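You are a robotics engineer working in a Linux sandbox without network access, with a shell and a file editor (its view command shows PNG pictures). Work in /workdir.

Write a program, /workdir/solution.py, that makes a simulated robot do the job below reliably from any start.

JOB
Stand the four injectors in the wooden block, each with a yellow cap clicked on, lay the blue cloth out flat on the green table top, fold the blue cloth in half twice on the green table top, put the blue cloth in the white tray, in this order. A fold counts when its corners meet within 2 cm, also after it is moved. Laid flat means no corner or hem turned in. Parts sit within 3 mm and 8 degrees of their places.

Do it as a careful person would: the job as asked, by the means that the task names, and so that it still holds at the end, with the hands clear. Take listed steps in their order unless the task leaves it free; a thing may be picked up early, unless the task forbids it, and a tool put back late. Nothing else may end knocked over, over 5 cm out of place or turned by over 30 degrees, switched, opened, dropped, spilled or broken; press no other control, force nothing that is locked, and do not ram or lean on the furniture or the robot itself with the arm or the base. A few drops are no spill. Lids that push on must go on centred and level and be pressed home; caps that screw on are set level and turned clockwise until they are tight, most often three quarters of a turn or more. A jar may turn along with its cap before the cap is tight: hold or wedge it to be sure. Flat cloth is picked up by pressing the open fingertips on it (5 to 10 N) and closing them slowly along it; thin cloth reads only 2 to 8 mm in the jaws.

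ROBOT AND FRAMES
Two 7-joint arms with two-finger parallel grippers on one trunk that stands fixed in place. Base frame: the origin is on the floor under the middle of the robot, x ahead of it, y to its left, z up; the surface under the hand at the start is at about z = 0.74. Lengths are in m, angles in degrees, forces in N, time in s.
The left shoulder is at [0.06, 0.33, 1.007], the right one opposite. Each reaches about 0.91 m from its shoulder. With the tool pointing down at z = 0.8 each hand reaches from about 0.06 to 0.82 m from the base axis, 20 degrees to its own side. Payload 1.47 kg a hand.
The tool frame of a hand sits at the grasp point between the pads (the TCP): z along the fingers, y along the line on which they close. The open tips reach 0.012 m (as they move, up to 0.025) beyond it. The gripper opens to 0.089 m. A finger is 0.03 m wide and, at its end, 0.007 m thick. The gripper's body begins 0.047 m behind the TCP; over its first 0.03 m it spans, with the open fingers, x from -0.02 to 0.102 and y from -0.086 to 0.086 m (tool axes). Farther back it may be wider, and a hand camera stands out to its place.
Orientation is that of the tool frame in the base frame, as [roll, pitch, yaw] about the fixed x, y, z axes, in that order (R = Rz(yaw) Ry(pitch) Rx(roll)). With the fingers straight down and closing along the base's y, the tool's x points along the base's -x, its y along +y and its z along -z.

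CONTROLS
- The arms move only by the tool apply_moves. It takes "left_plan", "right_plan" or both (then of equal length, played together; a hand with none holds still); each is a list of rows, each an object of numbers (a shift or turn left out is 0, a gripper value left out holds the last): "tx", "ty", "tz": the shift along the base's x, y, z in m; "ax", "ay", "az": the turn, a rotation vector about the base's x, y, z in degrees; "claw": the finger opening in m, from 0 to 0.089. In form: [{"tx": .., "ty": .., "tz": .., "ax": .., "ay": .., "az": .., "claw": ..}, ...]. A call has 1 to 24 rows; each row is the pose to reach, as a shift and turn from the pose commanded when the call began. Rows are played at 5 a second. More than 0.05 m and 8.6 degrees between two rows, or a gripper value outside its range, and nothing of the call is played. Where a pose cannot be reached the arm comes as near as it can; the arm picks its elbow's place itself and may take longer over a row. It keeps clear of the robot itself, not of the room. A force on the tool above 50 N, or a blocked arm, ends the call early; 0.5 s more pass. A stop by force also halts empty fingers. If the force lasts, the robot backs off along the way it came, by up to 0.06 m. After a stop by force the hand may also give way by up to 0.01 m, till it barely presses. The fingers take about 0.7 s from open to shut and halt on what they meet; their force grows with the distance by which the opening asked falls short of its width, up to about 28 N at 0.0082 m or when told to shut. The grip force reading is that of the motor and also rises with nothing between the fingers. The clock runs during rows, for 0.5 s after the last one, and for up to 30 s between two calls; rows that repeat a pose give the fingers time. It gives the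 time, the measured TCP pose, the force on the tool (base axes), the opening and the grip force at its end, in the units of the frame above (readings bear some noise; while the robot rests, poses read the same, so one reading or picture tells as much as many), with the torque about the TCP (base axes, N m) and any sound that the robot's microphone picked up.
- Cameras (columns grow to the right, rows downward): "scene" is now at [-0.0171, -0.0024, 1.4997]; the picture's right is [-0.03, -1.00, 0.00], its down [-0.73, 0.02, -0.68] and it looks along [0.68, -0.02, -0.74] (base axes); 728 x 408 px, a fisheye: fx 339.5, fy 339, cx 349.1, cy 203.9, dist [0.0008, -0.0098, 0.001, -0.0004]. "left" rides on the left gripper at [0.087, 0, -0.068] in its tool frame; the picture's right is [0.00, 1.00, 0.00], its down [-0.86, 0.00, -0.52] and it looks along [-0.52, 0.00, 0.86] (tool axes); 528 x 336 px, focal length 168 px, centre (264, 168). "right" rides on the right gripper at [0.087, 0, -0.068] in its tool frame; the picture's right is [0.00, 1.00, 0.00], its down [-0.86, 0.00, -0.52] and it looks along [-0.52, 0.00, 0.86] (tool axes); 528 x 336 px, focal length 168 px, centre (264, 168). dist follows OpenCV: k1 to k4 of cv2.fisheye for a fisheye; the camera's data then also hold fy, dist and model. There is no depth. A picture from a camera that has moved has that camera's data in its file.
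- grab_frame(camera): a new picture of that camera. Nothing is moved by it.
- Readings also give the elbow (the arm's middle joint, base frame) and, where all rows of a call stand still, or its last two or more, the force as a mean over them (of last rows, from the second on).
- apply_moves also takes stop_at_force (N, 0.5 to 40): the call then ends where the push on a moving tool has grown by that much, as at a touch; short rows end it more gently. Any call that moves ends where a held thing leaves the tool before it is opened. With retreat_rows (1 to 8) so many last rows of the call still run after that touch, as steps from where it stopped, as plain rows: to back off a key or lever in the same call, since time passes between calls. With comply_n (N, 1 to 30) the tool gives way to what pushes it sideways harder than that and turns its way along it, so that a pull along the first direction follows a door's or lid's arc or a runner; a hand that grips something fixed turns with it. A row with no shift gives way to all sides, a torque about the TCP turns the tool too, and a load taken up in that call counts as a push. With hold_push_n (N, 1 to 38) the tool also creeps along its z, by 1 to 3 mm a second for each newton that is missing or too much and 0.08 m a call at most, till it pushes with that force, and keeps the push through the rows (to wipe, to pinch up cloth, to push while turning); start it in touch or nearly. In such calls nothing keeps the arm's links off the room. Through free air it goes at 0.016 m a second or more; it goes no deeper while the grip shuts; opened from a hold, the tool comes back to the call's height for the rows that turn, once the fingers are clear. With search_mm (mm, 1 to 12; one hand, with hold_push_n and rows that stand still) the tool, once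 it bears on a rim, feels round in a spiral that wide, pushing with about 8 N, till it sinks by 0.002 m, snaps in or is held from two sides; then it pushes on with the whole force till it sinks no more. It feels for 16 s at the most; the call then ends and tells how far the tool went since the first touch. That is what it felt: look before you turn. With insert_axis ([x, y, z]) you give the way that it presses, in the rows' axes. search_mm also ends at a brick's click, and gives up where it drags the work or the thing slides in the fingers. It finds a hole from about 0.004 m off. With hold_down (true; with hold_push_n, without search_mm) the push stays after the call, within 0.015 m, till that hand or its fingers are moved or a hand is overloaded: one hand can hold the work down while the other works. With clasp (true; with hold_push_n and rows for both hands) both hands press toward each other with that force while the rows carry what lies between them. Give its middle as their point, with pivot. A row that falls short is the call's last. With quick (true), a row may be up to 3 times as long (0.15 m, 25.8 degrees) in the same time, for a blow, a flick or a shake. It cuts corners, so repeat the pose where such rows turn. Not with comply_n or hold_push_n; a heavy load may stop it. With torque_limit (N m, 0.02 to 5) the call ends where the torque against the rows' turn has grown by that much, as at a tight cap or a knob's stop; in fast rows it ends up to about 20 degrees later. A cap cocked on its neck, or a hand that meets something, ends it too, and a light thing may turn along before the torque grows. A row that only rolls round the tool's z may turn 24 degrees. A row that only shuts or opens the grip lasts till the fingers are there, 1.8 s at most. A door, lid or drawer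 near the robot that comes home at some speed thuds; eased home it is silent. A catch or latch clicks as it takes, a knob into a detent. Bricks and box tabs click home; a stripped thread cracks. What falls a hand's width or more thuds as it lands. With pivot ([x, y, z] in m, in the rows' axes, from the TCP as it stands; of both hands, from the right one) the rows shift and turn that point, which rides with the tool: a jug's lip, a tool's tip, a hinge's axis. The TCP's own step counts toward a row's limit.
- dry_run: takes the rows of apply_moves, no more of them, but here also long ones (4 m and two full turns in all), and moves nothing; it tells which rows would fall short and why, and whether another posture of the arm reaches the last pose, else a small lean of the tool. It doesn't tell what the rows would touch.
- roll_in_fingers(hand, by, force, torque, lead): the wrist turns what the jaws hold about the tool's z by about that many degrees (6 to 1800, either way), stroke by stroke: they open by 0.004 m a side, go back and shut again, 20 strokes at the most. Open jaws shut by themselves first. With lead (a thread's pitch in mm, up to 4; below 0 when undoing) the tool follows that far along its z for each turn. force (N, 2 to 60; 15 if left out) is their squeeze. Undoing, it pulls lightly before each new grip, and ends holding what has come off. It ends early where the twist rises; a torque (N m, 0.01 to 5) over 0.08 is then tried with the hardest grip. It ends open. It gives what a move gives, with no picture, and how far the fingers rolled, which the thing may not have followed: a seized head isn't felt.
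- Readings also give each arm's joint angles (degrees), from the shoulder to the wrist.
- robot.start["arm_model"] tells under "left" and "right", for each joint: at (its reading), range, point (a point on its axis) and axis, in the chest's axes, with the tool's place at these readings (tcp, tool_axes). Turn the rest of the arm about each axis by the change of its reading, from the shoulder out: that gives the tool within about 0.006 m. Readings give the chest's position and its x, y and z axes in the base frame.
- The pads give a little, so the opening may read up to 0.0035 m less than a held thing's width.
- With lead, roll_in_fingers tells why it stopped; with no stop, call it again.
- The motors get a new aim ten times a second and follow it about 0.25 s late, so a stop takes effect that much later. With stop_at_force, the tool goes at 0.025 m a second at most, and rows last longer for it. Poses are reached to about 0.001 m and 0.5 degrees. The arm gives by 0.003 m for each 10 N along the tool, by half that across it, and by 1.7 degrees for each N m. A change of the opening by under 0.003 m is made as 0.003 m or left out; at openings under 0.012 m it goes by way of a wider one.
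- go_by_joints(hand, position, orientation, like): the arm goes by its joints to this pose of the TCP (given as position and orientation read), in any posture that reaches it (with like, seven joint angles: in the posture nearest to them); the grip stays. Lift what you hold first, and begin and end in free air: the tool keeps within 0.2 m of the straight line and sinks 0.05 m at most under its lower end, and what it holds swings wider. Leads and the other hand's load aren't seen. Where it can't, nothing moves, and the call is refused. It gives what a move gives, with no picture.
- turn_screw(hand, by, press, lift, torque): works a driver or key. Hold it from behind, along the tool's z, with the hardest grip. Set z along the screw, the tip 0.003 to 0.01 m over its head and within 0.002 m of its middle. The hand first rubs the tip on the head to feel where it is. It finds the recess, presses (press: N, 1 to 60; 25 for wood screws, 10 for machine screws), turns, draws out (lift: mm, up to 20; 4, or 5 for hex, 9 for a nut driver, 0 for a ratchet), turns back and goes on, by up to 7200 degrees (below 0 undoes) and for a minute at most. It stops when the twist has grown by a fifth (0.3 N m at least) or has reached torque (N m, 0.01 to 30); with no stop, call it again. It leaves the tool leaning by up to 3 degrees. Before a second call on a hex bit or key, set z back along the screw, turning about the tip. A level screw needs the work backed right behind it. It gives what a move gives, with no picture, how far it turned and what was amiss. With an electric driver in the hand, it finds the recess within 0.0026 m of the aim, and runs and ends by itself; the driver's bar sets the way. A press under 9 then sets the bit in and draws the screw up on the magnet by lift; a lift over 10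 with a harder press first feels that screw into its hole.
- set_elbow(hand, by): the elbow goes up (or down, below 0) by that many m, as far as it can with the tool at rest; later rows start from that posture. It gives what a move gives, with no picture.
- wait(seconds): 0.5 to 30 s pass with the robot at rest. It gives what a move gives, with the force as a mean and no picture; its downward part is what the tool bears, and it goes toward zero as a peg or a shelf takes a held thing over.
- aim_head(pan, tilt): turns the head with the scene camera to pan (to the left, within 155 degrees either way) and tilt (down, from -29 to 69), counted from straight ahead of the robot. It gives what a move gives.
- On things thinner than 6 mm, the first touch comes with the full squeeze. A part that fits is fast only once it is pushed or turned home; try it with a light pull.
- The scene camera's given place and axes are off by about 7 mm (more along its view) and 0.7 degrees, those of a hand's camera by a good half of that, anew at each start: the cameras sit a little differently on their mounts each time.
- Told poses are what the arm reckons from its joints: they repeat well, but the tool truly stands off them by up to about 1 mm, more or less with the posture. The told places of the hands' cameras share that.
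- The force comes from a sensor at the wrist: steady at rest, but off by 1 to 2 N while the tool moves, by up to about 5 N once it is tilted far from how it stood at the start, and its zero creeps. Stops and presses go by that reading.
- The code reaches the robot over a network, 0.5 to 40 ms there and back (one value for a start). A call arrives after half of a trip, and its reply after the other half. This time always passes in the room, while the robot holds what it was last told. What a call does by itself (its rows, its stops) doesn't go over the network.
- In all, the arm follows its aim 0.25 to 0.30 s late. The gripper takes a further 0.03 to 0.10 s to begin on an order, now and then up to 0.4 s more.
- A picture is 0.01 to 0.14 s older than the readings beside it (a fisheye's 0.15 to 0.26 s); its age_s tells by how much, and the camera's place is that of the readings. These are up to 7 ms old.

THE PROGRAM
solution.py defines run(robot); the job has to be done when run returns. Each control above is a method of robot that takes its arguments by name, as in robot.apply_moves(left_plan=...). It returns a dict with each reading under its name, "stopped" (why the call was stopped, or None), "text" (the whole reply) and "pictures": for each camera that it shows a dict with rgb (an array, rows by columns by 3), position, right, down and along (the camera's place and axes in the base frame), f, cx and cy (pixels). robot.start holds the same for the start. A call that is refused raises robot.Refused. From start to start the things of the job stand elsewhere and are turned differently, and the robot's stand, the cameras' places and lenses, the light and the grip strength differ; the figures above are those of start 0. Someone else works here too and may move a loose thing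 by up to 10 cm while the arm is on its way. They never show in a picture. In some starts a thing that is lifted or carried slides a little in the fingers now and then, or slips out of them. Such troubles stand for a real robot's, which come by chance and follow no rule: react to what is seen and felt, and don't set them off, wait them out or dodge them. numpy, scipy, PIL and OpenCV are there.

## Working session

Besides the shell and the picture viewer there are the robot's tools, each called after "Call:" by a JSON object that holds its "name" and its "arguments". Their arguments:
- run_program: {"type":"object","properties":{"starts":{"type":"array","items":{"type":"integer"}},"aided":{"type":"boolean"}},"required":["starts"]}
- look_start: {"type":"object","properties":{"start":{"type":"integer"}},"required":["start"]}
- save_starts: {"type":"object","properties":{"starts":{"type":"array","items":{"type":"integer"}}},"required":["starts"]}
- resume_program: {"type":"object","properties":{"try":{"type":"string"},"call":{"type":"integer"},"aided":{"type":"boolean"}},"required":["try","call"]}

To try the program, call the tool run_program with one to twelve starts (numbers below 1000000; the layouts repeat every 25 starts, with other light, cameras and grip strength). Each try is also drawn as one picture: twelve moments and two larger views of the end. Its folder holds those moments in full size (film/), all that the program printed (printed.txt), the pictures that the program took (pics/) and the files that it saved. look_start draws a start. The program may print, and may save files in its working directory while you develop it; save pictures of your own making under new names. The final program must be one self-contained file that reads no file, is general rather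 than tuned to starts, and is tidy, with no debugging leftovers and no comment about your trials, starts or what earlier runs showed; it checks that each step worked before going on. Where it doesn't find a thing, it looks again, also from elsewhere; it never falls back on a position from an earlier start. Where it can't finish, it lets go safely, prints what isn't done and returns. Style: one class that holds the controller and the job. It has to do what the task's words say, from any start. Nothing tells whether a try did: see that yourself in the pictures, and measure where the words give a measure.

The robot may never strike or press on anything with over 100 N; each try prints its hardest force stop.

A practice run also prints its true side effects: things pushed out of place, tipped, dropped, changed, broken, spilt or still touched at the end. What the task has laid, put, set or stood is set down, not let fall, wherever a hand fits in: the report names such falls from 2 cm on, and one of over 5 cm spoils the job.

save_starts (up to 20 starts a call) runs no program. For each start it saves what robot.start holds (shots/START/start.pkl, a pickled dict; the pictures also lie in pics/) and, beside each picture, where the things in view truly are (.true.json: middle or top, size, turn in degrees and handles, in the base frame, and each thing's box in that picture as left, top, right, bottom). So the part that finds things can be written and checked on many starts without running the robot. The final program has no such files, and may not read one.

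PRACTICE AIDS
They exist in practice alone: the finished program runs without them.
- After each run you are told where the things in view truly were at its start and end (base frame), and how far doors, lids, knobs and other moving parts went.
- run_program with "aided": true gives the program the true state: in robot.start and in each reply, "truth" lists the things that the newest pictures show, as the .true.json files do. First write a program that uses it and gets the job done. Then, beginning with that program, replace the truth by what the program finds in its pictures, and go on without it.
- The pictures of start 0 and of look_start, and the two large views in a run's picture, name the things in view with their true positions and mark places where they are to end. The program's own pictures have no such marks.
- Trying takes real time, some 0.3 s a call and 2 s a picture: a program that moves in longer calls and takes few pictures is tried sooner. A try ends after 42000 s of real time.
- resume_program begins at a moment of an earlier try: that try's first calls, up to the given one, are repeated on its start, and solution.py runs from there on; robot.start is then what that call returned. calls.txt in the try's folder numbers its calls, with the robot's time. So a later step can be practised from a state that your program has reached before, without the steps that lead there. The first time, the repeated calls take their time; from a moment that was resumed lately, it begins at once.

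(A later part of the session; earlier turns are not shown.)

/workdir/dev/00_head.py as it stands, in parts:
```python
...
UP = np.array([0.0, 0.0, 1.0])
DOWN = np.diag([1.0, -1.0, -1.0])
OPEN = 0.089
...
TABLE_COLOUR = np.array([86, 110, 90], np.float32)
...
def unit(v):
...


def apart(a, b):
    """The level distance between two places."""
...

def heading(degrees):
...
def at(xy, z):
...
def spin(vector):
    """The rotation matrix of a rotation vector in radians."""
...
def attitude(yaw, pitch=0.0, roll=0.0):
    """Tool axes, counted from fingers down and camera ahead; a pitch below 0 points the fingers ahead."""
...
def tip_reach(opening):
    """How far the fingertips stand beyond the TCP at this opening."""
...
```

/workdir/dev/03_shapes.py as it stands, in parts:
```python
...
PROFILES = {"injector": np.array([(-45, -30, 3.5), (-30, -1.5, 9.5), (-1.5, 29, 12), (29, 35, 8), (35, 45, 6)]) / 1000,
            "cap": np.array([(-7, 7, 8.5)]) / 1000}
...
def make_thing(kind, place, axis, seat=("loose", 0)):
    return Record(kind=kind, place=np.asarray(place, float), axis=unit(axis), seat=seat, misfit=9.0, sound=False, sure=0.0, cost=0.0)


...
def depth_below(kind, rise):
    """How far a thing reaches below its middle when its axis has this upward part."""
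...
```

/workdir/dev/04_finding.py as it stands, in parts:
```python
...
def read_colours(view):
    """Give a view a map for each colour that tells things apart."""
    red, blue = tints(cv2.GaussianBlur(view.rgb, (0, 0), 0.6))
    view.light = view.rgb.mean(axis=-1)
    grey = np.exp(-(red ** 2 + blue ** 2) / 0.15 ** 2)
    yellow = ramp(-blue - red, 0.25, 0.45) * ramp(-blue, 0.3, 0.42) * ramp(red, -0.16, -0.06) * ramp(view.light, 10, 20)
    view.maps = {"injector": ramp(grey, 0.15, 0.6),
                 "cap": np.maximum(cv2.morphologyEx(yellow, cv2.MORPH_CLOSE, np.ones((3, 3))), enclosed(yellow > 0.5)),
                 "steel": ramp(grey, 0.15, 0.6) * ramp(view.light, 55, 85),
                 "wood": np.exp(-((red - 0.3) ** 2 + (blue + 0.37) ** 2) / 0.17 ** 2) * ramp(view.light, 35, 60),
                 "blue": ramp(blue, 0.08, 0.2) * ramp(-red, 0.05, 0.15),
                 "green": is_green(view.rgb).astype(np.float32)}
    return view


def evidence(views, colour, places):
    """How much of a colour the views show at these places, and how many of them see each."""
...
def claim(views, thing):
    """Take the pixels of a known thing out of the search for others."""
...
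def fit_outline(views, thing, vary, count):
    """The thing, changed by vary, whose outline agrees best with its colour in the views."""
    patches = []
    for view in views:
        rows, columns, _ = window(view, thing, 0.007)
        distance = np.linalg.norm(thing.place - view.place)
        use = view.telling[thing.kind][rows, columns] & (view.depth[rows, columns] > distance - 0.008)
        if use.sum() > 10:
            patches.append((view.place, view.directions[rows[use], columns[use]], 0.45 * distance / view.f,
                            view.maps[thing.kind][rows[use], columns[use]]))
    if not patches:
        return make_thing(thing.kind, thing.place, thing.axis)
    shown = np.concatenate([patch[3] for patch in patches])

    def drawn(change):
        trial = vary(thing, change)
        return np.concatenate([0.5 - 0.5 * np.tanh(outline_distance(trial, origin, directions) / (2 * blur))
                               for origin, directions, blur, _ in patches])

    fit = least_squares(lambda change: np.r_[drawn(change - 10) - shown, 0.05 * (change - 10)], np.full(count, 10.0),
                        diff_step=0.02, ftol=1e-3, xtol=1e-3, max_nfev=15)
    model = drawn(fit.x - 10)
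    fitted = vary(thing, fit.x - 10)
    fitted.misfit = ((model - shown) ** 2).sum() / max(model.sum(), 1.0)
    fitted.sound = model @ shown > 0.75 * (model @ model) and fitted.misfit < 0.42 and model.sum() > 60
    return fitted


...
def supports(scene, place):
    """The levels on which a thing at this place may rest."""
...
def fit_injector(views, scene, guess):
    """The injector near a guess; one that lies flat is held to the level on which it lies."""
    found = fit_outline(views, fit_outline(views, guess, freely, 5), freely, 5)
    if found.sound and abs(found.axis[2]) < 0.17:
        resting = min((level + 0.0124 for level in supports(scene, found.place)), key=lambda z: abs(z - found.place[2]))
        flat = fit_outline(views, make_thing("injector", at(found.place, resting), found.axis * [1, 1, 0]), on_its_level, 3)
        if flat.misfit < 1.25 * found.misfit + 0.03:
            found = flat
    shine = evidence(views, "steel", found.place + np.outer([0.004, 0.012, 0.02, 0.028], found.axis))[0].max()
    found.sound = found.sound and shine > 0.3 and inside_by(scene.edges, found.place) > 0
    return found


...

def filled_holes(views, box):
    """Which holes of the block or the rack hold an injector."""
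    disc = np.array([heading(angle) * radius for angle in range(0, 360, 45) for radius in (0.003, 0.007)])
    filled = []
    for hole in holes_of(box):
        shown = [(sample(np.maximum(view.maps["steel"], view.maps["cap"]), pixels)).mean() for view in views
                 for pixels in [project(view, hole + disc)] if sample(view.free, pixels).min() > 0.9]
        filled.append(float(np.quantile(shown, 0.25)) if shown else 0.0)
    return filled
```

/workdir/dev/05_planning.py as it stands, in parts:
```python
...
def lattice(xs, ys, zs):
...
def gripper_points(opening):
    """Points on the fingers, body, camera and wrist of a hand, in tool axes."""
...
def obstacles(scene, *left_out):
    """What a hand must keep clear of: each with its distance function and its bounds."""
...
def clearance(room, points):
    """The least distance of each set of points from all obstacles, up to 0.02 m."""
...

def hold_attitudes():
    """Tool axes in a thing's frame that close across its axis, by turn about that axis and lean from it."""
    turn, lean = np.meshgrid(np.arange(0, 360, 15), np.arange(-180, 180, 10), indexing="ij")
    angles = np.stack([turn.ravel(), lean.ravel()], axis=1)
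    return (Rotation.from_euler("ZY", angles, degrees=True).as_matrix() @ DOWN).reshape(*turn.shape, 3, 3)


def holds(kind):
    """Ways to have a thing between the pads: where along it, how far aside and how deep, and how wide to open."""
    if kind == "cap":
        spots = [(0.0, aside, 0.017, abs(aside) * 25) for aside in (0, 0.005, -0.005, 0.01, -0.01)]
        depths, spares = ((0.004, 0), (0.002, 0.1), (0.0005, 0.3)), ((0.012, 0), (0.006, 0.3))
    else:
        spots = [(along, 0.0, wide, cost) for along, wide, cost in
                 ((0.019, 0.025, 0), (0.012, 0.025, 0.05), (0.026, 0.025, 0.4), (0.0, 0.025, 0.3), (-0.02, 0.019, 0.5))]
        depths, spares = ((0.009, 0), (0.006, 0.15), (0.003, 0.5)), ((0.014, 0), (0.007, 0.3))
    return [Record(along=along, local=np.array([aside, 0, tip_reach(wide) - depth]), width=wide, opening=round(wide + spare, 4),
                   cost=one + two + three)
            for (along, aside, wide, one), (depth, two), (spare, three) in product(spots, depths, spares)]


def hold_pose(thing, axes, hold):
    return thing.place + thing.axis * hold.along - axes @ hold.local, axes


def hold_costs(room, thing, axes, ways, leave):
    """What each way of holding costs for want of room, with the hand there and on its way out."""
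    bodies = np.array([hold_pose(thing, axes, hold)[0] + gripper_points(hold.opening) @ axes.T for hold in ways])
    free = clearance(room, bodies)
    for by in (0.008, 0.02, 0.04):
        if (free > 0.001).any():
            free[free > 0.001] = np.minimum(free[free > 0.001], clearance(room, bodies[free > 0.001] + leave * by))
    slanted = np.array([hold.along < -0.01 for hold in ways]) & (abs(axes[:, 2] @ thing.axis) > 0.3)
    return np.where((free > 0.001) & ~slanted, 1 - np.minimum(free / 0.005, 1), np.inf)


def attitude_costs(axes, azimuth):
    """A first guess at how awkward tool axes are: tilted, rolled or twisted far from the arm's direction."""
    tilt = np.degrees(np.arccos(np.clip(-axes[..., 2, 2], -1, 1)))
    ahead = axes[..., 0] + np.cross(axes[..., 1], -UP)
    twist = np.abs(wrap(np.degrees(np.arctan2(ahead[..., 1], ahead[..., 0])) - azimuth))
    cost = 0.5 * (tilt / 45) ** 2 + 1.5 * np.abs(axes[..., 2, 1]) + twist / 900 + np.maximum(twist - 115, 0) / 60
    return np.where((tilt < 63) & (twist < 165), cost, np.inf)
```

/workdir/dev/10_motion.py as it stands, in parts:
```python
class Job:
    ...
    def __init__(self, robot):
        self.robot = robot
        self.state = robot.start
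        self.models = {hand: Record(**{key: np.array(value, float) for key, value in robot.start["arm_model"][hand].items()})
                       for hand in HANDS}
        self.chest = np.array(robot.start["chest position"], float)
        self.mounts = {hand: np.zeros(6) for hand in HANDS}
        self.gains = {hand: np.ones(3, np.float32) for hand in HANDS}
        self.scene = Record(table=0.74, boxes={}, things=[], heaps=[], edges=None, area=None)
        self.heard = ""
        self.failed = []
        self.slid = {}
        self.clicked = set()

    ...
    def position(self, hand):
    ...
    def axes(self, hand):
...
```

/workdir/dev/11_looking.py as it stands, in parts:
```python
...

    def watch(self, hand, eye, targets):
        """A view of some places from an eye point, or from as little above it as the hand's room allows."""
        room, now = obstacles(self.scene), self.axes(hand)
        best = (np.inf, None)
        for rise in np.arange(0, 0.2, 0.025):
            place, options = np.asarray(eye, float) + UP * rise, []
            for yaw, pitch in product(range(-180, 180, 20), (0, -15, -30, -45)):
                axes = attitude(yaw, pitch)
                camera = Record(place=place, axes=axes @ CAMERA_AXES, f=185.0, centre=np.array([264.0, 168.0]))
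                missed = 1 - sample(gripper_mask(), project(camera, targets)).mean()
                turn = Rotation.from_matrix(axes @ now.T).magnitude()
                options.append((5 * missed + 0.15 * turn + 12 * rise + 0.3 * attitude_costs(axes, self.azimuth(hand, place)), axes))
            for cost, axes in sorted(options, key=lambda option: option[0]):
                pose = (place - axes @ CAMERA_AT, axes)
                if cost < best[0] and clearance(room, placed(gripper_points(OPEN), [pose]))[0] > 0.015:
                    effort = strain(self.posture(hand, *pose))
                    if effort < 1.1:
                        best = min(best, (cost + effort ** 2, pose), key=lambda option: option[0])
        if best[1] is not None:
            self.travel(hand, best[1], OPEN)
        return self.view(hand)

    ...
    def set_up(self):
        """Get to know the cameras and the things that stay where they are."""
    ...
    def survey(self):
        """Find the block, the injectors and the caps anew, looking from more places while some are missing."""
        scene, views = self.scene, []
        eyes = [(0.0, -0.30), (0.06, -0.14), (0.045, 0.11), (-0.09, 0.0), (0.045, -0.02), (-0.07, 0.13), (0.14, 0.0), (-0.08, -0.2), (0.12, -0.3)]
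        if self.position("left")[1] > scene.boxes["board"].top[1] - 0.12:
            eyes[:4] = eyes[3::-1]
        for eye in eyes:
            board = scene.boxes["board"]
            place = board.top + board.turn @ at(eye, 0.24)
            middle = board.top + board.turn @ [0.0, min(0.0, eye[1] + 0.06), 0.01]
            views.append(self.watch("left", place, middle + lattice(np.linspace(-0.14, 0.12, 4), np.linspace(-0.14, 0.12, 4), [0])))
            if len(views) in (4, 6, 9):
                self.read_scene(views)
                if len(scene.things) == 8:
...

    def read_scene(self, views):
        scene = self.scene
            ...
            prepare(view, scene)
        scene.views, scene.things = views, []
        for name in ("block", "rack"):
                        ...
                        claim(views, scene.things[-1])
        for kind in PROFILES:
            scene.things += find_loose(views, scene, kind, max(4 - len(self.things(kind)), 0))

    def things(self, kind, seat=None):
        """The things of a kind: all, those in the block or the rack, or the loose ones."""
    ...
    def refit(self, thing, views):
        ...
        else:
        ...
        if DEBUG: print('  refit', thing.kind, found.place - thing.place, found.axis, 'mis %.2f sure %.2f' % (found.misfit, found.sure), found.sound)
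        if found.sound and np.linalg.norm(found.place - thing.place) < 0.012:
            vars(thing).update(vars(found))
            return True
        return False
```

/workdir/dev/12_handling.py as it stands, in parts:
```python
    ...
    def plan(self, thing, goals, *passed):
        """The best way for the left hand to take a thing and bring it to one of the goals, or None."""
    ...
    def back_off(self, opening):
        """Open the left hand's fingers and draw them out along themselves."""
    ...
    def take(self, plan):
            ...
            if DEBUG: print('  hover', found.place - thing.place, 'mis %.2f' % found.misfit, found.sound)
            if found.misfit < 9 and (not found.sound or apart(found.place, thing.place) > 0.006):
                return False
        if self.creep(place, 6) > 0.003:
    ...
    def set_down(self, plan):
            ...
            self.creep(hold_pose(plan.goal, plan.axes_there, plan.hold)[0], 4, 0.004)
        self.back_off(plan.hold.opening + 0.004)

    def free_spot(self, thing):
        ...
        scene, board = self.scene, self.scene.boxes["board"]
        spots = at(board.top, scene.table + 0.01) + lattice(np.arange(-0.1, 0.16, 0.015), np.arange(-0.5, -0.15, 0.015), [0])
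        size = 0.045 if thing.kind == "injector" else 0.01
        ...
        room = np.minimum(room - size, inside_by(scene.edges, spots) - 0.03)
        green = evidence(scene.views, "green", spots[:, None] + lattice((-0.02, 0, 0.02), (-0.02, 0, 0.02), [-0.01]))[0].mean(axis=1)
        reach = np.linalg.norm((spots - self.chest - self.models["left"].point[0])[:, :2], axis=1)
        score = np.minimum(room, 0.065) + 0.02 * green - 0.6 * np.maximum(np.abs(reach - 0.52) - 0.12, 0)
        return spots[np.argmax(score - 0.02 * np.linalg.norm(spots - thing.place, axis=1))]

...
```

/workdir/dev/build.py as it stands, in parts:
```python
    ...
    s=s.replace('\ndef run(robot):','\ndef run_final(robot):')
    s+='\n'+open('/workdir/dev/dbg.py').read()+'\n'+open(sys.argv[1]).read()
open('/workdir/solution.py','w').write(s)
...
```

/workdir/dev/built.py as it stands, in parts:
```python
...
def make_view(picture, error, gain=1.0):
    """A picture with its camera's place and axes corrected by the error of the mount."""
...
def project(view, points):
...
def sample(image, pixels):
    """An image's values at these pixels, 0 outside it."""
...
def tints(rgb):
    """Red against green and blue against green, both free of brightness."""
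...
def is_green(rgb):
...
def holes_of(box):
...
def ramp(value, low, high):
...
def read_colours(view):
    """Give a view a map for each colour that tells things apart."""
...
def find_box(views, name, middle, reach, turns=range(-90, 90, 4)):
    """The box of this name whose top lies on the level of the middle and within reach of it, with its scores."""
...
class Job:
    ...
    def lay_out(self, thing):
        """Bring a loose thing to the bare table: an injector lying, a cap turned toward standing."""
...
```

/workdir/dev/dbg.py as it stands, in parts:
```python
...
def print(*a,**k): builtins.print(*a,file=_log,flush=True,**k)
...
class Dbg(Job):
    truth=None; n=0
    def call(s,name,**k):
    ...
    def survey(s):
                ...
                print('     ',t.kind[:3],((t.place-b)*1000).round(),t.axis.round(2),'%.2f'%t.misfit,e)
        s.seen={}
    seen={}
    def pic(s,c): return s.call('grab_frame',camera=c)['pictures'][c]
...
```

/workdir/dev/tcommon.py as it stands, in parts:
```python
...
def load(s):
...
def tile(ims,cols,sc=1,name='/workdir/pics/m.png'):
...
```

View /workdir/pics/m.png

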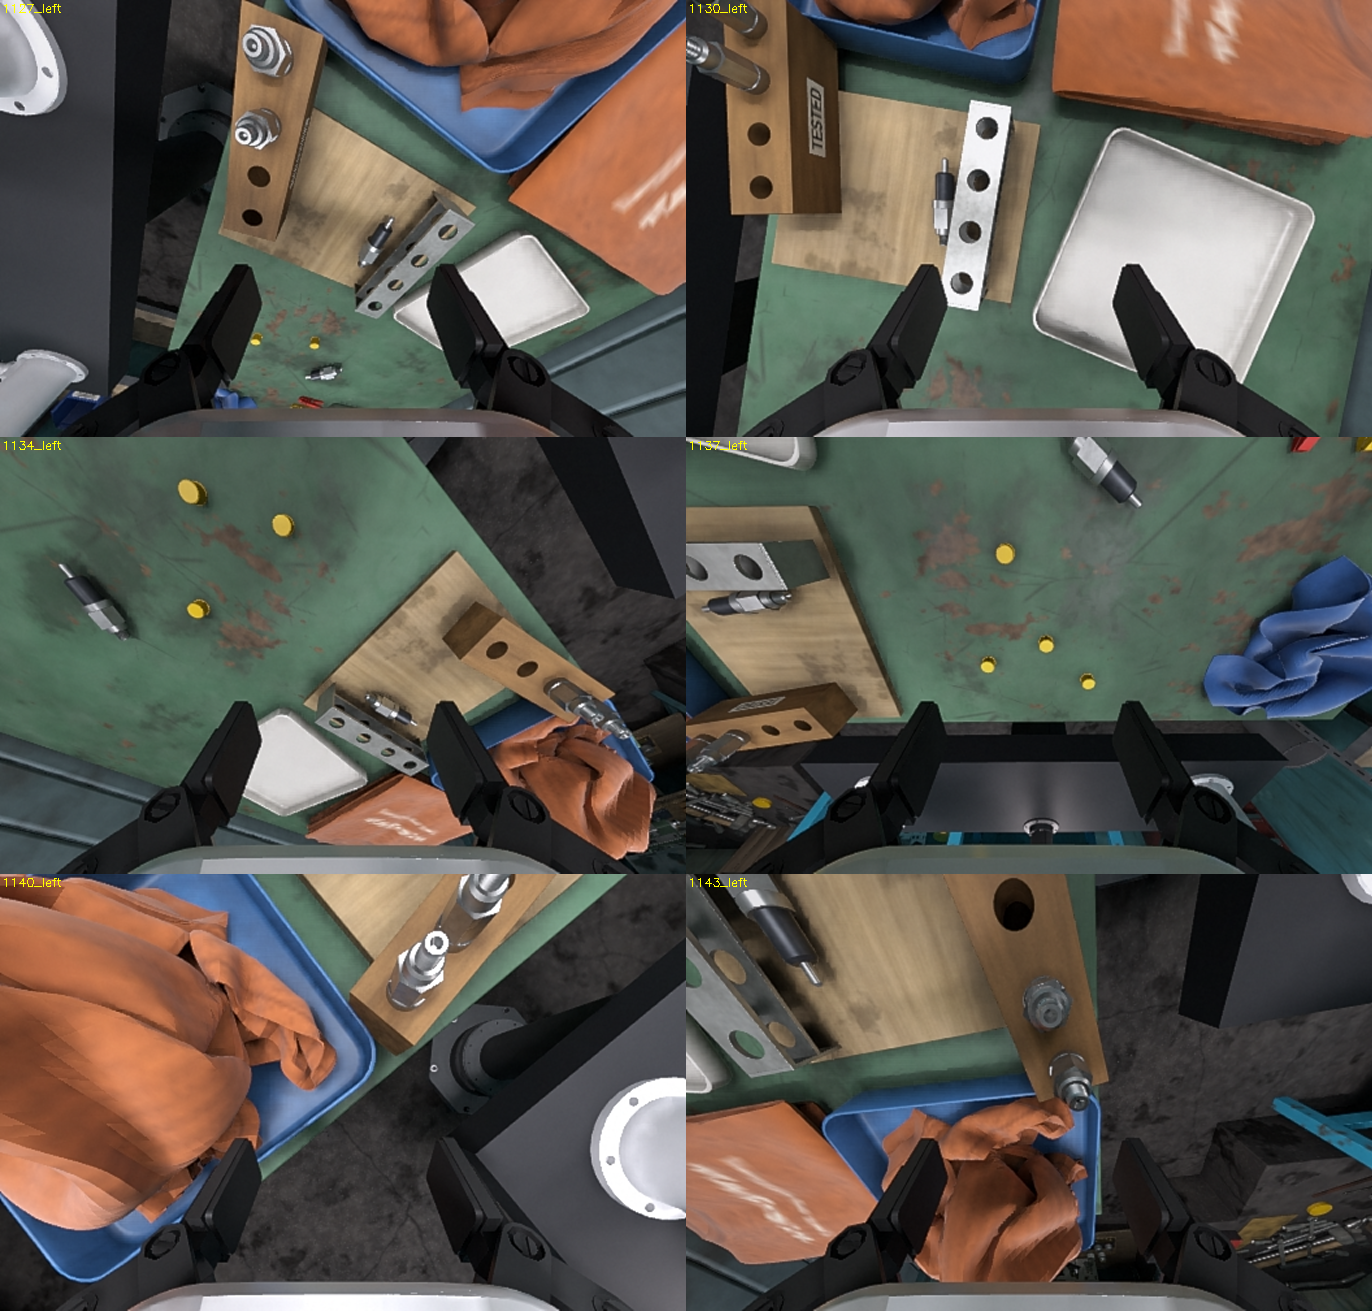

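```bash
cd /workdir; cat > dev/t3.py <<'E'
DEBUG=0
exec(open('/workdir/dev/tcommon.py').read())
import json,re
def clutter(views, box):
    ring = np.array([heading(angle) * radius for angle in range(0, 360, 15) for radius in (0.0125, 0.015)])
    out=[]
    for hole in holes_of(box):
        r=[]
        for view in views:
            pixels = project(view, hole + ring)
            if sample(view.free, pixels).min() > 0.9:
                c=np.log(sample(view.rgb,pixels)+10); d=np.linalg.norm(c-np.median(c,axis=0),axis=1)
                r.append((np.quantile(d,0.85), np.degrees(np.arccos(unit(view.place-hole)[2]))))
        out.append(r)
    return out
show=lambda o:' | '.join(' '.join('%.2f@%d'%x for x in sorted(r)[:3]) for r in o)
for s in (0,1,2,3,4,6,7,9,10,12):
    V,T=load(s); [read_colours(v) for v in V.values()]; W=[V[k] for k in ('top0','top2','top3','top4','side')]
    tr=np.array([t for t in T if t['name']=='carrying block'][0]['centre'])
    b=find_box(W,'block',at(tr,0.802),0.02,range(-8,9,4)); r=find_box(W,'rack',at(tr+[0.098,0,0],0.80),0.02,range(-8,9,4))
    f=[int(any(t['name']=='tested injector' and np.linalg.norm(t['centre']-h)<0.006 for t in T)) for h in holes_of(r)]
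    print(s,f,show(clutter(W,r)),'   B max %.2f'%max(min(x)[0] for x in clutter(W,b)))
R='/workdir/runs/025_start2/pics/'
def lv(n,g=1.0):
    p=json.load(open(R+'%03d_left.json'%n)); p['rgb']=cv2.imread(R+'%03d_left.png'%n)[...,::-1]
    return read_colours(make_view(p,np.array([0.0012,-0.0018,0.0018,0.0011,-0.0061,0.0029]),g))
ns=sorted(int(f.split('/')[-1].split('_')[0]) for f in glob.glob(R+'*_left.png'))
v=lv(ns[1]); g=TABLE_COLOUR/np.median(v.rgb[is_green(v.rgb)&v.free],axis=0)
for n,k in ((52,4),(102,4),(161,9),(189,4),(237,4),(276,9),(310,9),(1140,4)):
    W=[lv(m,g) for m in [m for m in ns if m<=n][-k:]]
    b=find_box(W,'block',at([0.38,0.34],0.802),0.07,range(-16,17,4)); r=find_box(W,'rack',at([0.52,0.325],0.80),0.02,range(-8,9,4))
    print(n,'R',show(clutter(W,r)));print(n,'B',show(clutter(W,b)))
E
python3 dev/t3.py
```

```text
0 [0, 0, 1, 1] 0.17@13 0.20@37 0.21@22 | 0.11@15 0.14@29 0.18@14 | 0.34@13 0.60@23 0.88@20 | 0.50@13 0.60@42 0.81@32    B max 0.12
1 [1, 1, 1, 1] 0.68@59 0.74@21 0.78@12 | 0.53@16 0.70@13 0.71@28 | 0.46@13 0.76@24 0.82@19 | 0.67@12 0.70@21 0.75@42    B max 0.11
2 [1, 0, 1, 0] 0.56@13 0.96@22 1.04@37 | 0.08@29 0.11@16 0.12@14 | 0.38@14 0.71@20 0.85@24 | 0.07@33 0.13@36 0.14@22    B max 0.11
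3 [0, 0, 1, 0] 0.17@23 0.19@15 0.48@38 | 0.06@30 0.15@18 0.20@16 | 0.47@16 0.66@26 0.84@21 | 0.11@37 0.22@24 0.25@15    B max 0.16
4 [0, 0, 1, 1] 0.07@21 0.11@58 0.14@35 | 0.00@27 0.11@16 0.18@14 | 0.41@14 0.80@18 0.86@24 | 0.58@12 0.75@21 0.90@40    B max 0.10
6 [0, 1, 0, 0] 0.02@21 0.12@36 0.16@13 | 0.38@16 0.52@53 0.77@14 | 0.00@19 0.09@14 0.13@25 | 0.08@33 0.12@22 0.13@13    B max 0.10
7 [0, 1, 1, 1] 0.08@21 0.19@36 0.20@13 | 0.40@16 0.89@28 0.90@14 | 0.45@14 0.75@24 1.00@19 | 0.71@32 0.75@21 0.87@13    B max 0.10
9 [1, 1, 1, 0] 0.56@15 0.64@23 0.80@37 | 0.61@29 0.65@15 0.72@17 | 0.43@15 0.56@20 0.91@25 | 0.07@33 0.14@36 0.16@22    B max 0.12
10 [0, 0, 1, 1] 0.02@22 0.10@13 0.12@37 | 0.01@29 0.08@16 0.09@15 | 0.43@14 0.63@20 0.67@24 | 0.69@14 0.72@22 0.73@32    B max 0.11
12 [1, 0, 0, 0] 0.75@36 0.80@21 1.05@13 | 0.09@16 0.13@28 0.16@14 | 0.09@14 0.10@25 0.14@19 | 0.11@22 0.12@36 0.16@33    B max 0.12
52 R 0.16@4 0.63@45 0.77@31 | 0.02@26 0.08@11 0.08@43 | 0.39@43 0.45@19 0.69@18 | 0.06@24 0.08@13 0.09@45
52 B 0.18@16 | 0.09@24 0.09@19 | 0.10@24 | 0.09@29 0.09@20
102 R 0.45@15 0.60@45 | 0.07@43 0.13@24 | 0.93@33 | 0.20@40
102 B 0.11@29 0.11@17 | 0.05@24 0.13@25 | 0.10@50 0.12@24 0.17@33 | 0.08@41 0.15@52 0.16@29
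161 R 0.57@45 0.59@15 0.64@52 | 0.07@43 0.08@52 0.08@43 | 0.42@43 0.83@32 1.08@33 | 0.06@22 0.08@49 0.10@45
161 B 0.11@17 0.12@29 0.13@29 | 0.06@24 0.07@25 0.09@43 | 0.08@35 0.08@52 0.12@24 | 0.08@47 0.09@27 0.10@45
189 R 0.53@59 0.53@41 0.96@28 | 0.10@55 0.12@15 0.14@18 | 0.62@52 0.64@49 0.68@16 | 0.10@48 0.13@53 0.15@19
189 B 0.10@24 0.10@28 0.11@40 | 0.07@19 0.07@38 0.25@32 | 0.07@15 0.10@38 0.19@40 | 0.08@38 0.10@41 0.15@47
237 R 0.59@15 0.60@52 0.63@45 | 0.08@52 0.08@43 0.14@24 | 1.13@33 | 0.19@40
237 B 0.08@9 0.11@29 0.11@17 | 0.07@24 0.07@24 0.16@25 | 0.11@24 0.15@48 0.16@33 | 0.09@41 0.09@44 0.14@58
276 R 0.11@45 0.12@15 0.17@48 | 0.07@43 0.09@43 0.13@24 | 0.34@43 0.80@32 0.89@32 | 0.04@22 0.06@22 0.08@49
276 B 0.09@9 0.11@17 0.13@29 | 0.06@24 0.08@42 0.08@24 | 0.08@52 0.08@52 0.08@35 | 0.08@47 0.08@47 0.08@29
310 R 0.01@24 0.10@27 0.11@42 | 0.08@43 0.12@16 0.13@18 | 0.07@49 0.08@16 0.08@32 | 0.05@22 0.05@22 0.08@49
310 B 0.32@40 0.43@24 0.56@29 | 0.40@43 0.54@38 0.59@33 | 0.08@15 0.08@52 0.08@36 | 0.08@47 0.08@27 0.09@40
1140 R 0.01@23 0.10@59 | 0.10@55 0.13@15 | 0.09@52 0.09@16 | 0.07@50 0.13@48
1140 B 0.43@56 0.57@68 0.58@27 | 0.30@54 0.38@66 0.42@56 | 0.08@51 0.09@52 0.12@64 | 0.07@62 0.08@44 0.09@51
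```

```bash
cd /workdir; cat > dev/t4.py <<'E'
DEBUG=0
exec(open('/workdir/dev/tcommon.py').read())
import json,re
R='/workdir/runs/025_start2/pics/'
def lv(n,g=1.0):
    p=json.load(open(R+'%03d_left.json'%n)); p['rgb']=cv2.imread(R+'%03d_left.png'%n)[...,::-1]
    return read_colours(make_view(p,np.array([0.0012,-0.0018,0.0018,0.0011,-0.0061,0.0029]),g))
ns=sorted(int(f.split('/')[-1].split('_')[0]) for f in glob.glob(R+'*_left.png'))
v=lv(ns[1]); g=TABLE_COLOUR/np.median(v.rgb[is_green(v.rgb)&v.free],axis=0); print(g)
IM=[]
for n,p in ((935,[0.5713,-0.054,0.7524]),(982,[0.527,-0.049,0.7524])):
  for m in [m for m in ns if m>n-3][:4]:
    v=lv(m,g); c=project(v,p).astype(int); 
    if not(0<c[0]<528 and 0<c[1]<336): continue
    cr=lambda im:np.pad(im,((60,60),(60,60))+((0,0),)*(im.ndim-2))[c[1]:c[1]+120,c[0]:c[0]+120]
    IM+=[cr(v.rgb)*1.3,cr(v.maps['injector'])*255]
tile(IM,8,1.5)
E
python3 dev/t4.py
```

```text
[0.887 0.88  0.849]
```

View /workdir/pics/m.png

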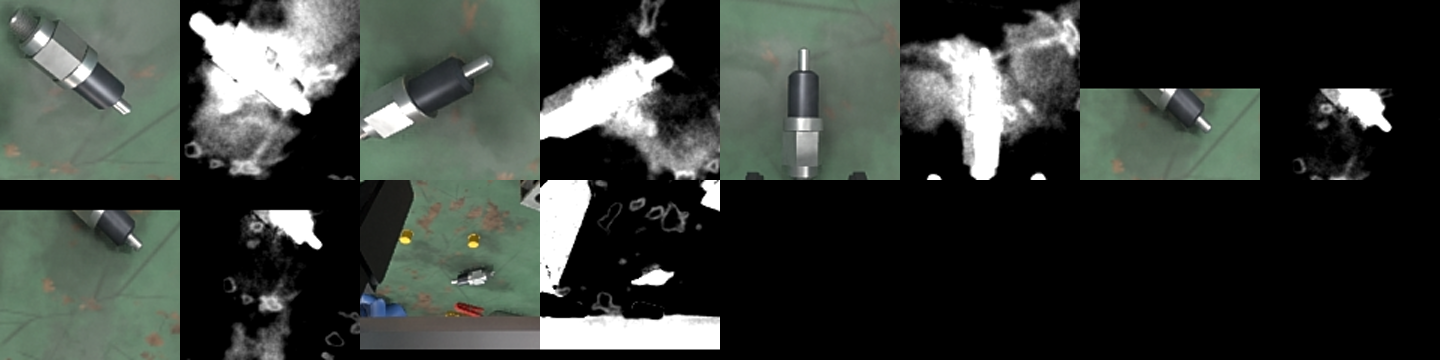

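```bash
cd /workdir; cat >> dev/t4.py <<'E'
IM=[]
def maps(v,p):
    c=project(v,p).astype(int)
    cr=lambda im:np.pad(im,((45,45),(45,45))+((0,0),)*(im.ndim-2))[c[1]:c[1]+90,c[0]:c[0]+90]
    red,blue=tints(cv2.GaussianBlur(v.rgb,(0,0),0.6))
    green=ramp(-red-blue,0.09,0.2)*ramp(-red,-0.02,0.04)
    return [cr(v.rgb)*1.3,cr(v.maps['injector'])*255,cr(128+(red+blue)*500),cr(v.maps['injector']*(1-green))*255]
for m in [m for m in ns if m>932][:3]: IM+=maps(lv(m,g),[0.5713,-0.054,0.7524])
for s,k,i in ((2,'top3',0),(10,'top3',0),(3,'top3',0),(2,'side',0),(10,'top0',0),(3,'top2',0),(3,'side',0),(10,'side',0),(6,'top0',0)):
    V,T=load(s); v=read_colours(V[k]); t=sorted([t for t in T if t['name']=='tested injector' and t['tilt']>45],key=lambda t:t['centre'][2])[0]
    IM+=maps(v,t['centre'])
tile(IM,12,1.3)
E
python3 dev/t4.py
```

```text
[0.887 0.88  0.849]
```

View /workdir/pics/m.png

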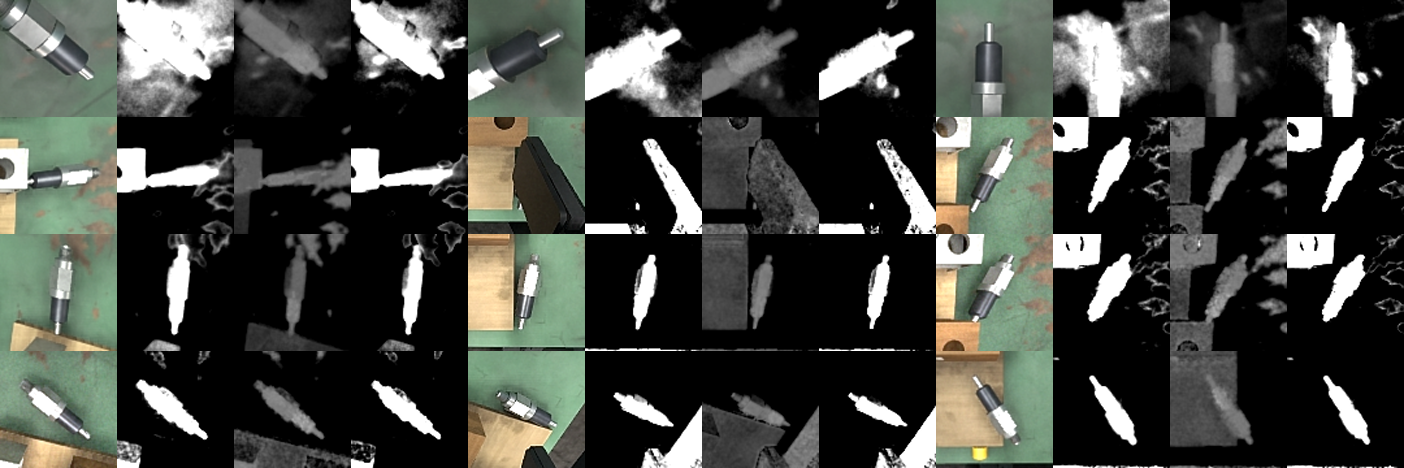

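```bash
cd /workdir; python3 - <<'E'
import re
def sub(f,a,b,n=1):
    s=open(f).read(); assert a in s,(f,a); open(f,'w').write(s.replace(a,b) if n==0 else s.replace(a,b,n))
F='dev/04_finding.py'
sub(F,'''{"injector": ramp(grey, 0.15, 0.6),''','''{"injector": ramp(grey, 0.15, 0.6) * (1 - ramp(-red - blue, 0.09, 0.2) * ramp(-red, -0.02, 0.04)),''')
s=open(F).read(); s=s[:s.index('def filled_holes')]+'''def clutter(views, hole):
    """How uneven the top looks round a hole in the views that see it best: an injector in it always hides some."""
    ring = np.array([heading(angle) * radius for angle in range(0, 360, 15) for radius in (0.0125, 0.015)])
    spreads = []
    for view in views:
        pixels = project(view, hole + ring)
        if sample(view.free, pixels).min() > 0.9 and unit(view.place - hole)[2] < 0.99:
            colours = np.log(sample(view.rgb, pixels) + 10)
            spreads.append(np.quantile(np.linalg.norm(colours - np.median(colours, axis=0), axis=1), 0.85))
    return float(np.mean(sorted(spreads)[:2])) if spreads else np.inf
'''
open(F,'w').write(s)
sub(F,'''    fitted.sound = model @ shown > 0.75 * (model @ model) and fitted.misfit < 0.42 and model.sum() > 60
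''','''    fitted.seen = model.sum() > 60
    fitted.sound = fitted.seen and model @ shown > 0.75 * (model @ model) and fitted.misfit < 0.42
''')
a=open(F).read(); i=a.index('    if found.sound and abs(found.axis[2]) < 0.17:'); k=a.index('    shine = evidence')
a=a[:i]+'''    sunk = found.place[2] - depth_below("injector", found.axis[2]) < min(supports(scene, found.place)) - 0.005
    if sunk or abs(found.axis[2]) < 0.17:
        eye = min((view.place for view in views), key=lambda place: np.linalg.norm(place - found.place))
        starts = [eye + (found.place - eye) * (level + 0.0124 - eye[2]) / (found.place[2] - eye[2]) for level in supports(scene, found.place)]
        flat = min((fit_outline(views, make_thing("injector", start, found.axis * [1, 1, 0]), on_its_level, 3) for start in starts),
                   key=lambda fit: fit.misfit)
        if sunk or flat.misfit < 1.25 * found.misfit + 0.03:
            found = flat
'''+a[k:]
open(F,'w').write(a)
sub('dev/03_shapes.py','seat=seat, misfit=9.0, sound=False, sure=0.0, cost=0.0)','seat=seat,\n                  misfit=9.0, seen=False, sound=False, sure=0.0, cost=0.0)')

F='dev/05_planning.py'
a=open(F).read(); i=a.index('def hold_attitudes'); k=a.index('def hold_pose')
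a=a[:i]+'''def hold_attitudes():
    """Tool axes in a thing's frame, by turn about its axis: closing across it at each lean, then along it both ways."""
    across = [spin(np.radians([0, lean, 0])) @ DOWN for lean in range(-180, 180, 10)]
    along = [spin(np.radians([0, 94, 0])) @ spin(UP * np.radians(quarter)) for quarter in (90, -90)]
    return np.array([[spin(UP * np.radians(turn)) @ axes for axes in across + along] for turn in range(0, 360, 15)])


def holds(kind):
    """Ways to have a thing between the pads: where along it, how far aside and how deep, and how wide to open."""
    if kind == "cap":
        ways = product([(0.0, aside, 0.017, abs(aside) * 25) for aside in (0, 0.005, -0.005, 0.01, -0.01)],
                       ((0.004, 0), (0.002, 0.1), (0.0005, 0.3)), ((0.012, 0), (0.006, 0.3)))
    else:
        ways = [*product([(0.019, 0, 0.025, 0), (0.012, 0, 0.025, 0.05), (0.026, 0, 0.025, 0.4), (0, 0, 0.025, 0.3), (-0.02, 0, 0.019, 0.5)],
                         ((0.009, 0), (0.006, 0.15), (0.003, 0.5)), ((0.014, 0), (0.007, 0.3))),
                *product([(0.0075, aside, 0.075, 0.6 + abs(aside) * 25) for aside in (0, 0.005, -0.005, 0.009, -0.009)],
                         [(-0.001, 0)], ((0.012, 0), (0.007, 0.3)))]
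    return [Record(along=along, local=np.array([aside, 0, tip_reach(wide) - depth]), width=wide, opening=round(wide + spare, 4),
                   cost=one + two + three)
            for (along, aside, wide, one), (depth, two), (spare, three) in ways]


'''+a[k:]
i=a.index('    bodies = np.array([hold_pose'); k=a.index('def attitude_costs')
a=a[:i]+'''    endwise, slanted = abs(axes[:, 1] @ thing.axis) > 0.5, abs(axes[:, 2] @ thing.axis) > 0.3
    free = np.array([(hold.width > 0.05) == endwise and not (slanted and hold.along < -0.01) for hold in ways]) * 0.02
    bodies = np.array([hold_pose(thing, axes, hold)[0] + gripper_points(hold.opening) @ axes.T for hold in ways])
    for by in (0.0, 0.008, 0.02, 0.04):
        if (free > 0.001).any():
            free[free > 0.001] = np.minimum(free[free > 0.001], clearance(room, bodies[free > 0.001] + leave * by))
    return np.where(free > 0.001, 1 - np.minimum(free / 0.005, 1), np.inf)


'''+a[k:]
open(F,'w').write(a)

F='dev/11_looking.py'
sub(F,'''    def watch(self, hand, eye, targets):
        """A view of some places from an eye point, or from as little above it as the hand's room allows."""
        room, now = obstacles(self.scene), self.axes(hand)
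''','''    def watch(self, hand, eye, targets, liked=None):
        """A view of some places from an eye point, or from as little above it as the hand's room allows."""
        room, now = obstacles(self.scene), self.axes(hand) if liked is None else liked
''')
sub(F,'''            for yaw, pitch in product(range(-180, 180, 20), (0, -15, -30, -45)):''','''            for yaw, pitch in product(range(-170, 180, 20), (0, -15, -30, -45)):''')
sub(F,'''options.append((5 * missed + 0.15 * turn + 12 * rise''','''options.append((5 * missed + (0.15 if liked is None else 0.8) * turn + 12 * rise''')
a=open(F).read(); i=a.index('        eyes = [(0.0, -0.30)'); k=a.index('    def read_scene')
a=a[:i]+'''        eyes = [(0.02, -0.3), (0.02, -0.17), (0.045, -0.04), (0.045, 0.07), (-0.09, 0.05),
                (-0.08, -0.08), (0.14, 0.0), (-0.03, 0.14), (-0.08, -0.25), (0.12, -0.25)]
        if self.position("left")[1] > scene.boxes["board"].top[1] - 0.1:
            eyes[:5] = eyes[4::-1]
        for eye in eyes:
            board = scene.boxes["board"]
            targets = board.top + lattice(np.linspace(-0.14, 0.16, 5), eye[1] + np.linspace(-0.13, 0.08, 4), [0]) @ board.turn.T
            views.append(self.watch("left", board.top + board.turn @ at(eye, 0.24), targets, attitude(-90, -15)))
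            if len(views) in (5, 7, 10):
                self.read_scene(views)
                if len(scene.things) == 8:
                    break

'''+a[k:]
i=a.index('        scene.views, scene.things = views, []'); k=a.index('        for kind in PROFILES:')
a=a[:i]+'''        known, scene.views, scene.things = [thing.seat for thing in scene.things], views, []
        for name in ("block", "rack"):
            for index, hole in enumerate(holes_of(scene.boxes[name])):
                filled = clutter(views, hole) > (0.22 if (name, index) in known else 0.3)
                capped = name == "block" and evidence(views, "cap", hole + lattice((-0.004, 0.004), (-0.004, 0.004), [0.048]))[0].mean() > 0.55
                for kind, height, there in (("injector", 0.002, filled), ("cap", 0.043, filled and capped)):
                    if there:
                        scene.things.append(make_thing(kind, hole + UP * height, UP, (name, index)))
                        claim(views, scene.things[-1])
'''+a[k:]
open(F,'w').write(a)
sub(F,'''        if found.sound and np.linalg.norm(found.place - thing.place) < 0.012:
            vars(thing).update(vars(found))
            return True
        return False''','''        if found.sound and np.linalg.norm(found.place - thing.place) < 0.012:
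            vars(thing).update(vars(found))
            return True
        self.doubted.append(thing.place)
        return sum(np.linalg.norm(place - thing.place) < 0.008 for place in self.doubted) > 1''')
sub('dev/10_motion.py','        self.failed = []\n','        self.failed = []\n        self.doubted = []\n')
F='dev/12_handling.py'
sub(F,'''            if found.misfit < 9 and (not found.sound or apart(found.place, thing.place) > 0.006):
                return False''','''            gone = (found.seen and not found.sound) or apart(found.place, thing.place) > 0.007
            if gone and sum(np.linalg.norm(place - thing.place) < 0.008 for place, _ in self.failed) < 2:
                return False''')
sub(F,'''lattice(np.arange(-0.1, 0.16, 0.015), np.arange(-0.5, -0.15, 0.015), [0])''','''lattice(np.arange(-0.1, 0.145, 0.015), np.arange(-0.42, -0.15, 0.015), [0])''')
sub(F,'''        green = evidence(scene.views, "green", spots[:, None] + lattice((-0.02, 0, 0.02), (-0.02, 0, 0.02), [-0.01]))[0].mean(axis=1)''','''        stained = evidence(scene.views, "injector", spots[:, None] + lattice((-0.025, 0, 0.025), (-0.025, 0, 0.025), [-0.01]))[0].mean(axis=1)''')
sub(F,'''np.minimum(room, 0.065) + 0.02 * green -''','''np.minimum(room, 0.055) - 0.03 * stained -''')
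sub(F,'''self.back_off(plan.hold.opening + 0.004)''','''self.back_off(min(plan.hold.opening + 0.004, OPEN))''')
F='dev/dbg.py'
sub(F,'''        s.n+=1
''','''        s.n+=1
        if s.n>s.limit: raise RuntimeError('call limit')
''')
sub(F,'truth=None; n=0','truth=None; n=0; limit=900; dumps=0')
sub(F,'''        s.seen={}
''','''        if s.dumps<getattr(s,'maxdumps',0):
            s.dumps+=1; pickle.dump(dict(pics=[v.picture for v in sc.views],mount=s.mounts['left'],gain=s.gains['left'],truth=T,boxes=sc.boxes,edges=sc.edges,area=sc.area,heaps=sc.heaps,things=sc.things),open('survey%d.pkl'%s.n,'wb'))
        print('      clutter',[round(clutter(sc.views,h),2) for k in ('block','rack') for h in holes_of(sc.boxes[k])])
        s.seen={}
''')
E
python3 - <<'E'
exec(open('/workdir/dev/tcommon.py').read())
H=hold_attitudes(); print(H.shape); print(H[0,-1],H[0,-2],np.linalg.det(H[0,-1]))
E
cat > dev/e14.py <<'E'
def run(robot):
    j=Dbg(robot); j.maxdumps=1
    try:
        j.set_up(); print({k:(b.top.round(3),round(b.yaw,1)) for k,b in j.scene.boxes.items()},j.scene.heaps and j.scene.heaps[0].top)
        j.survey()
        for t in j.things('injector','loose')+j.things('cap','loose'): j.lay_out(t)
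    except Exception:
        import traceback; print(traceback.format_exc())
E
./b.sh dev/e14.py
```

```text
(24, 38, 3, 3)
[[-0.    -0.07   0.998]
 [-1.     0.     0.   ]
 [-0.    -0.998 -0.07 ]] [[-0.     0.07   0.998]
 [ 1.     0.     0.   ]
 [-0.     0.998 -0.07 ]] 0.9999999999999999
```

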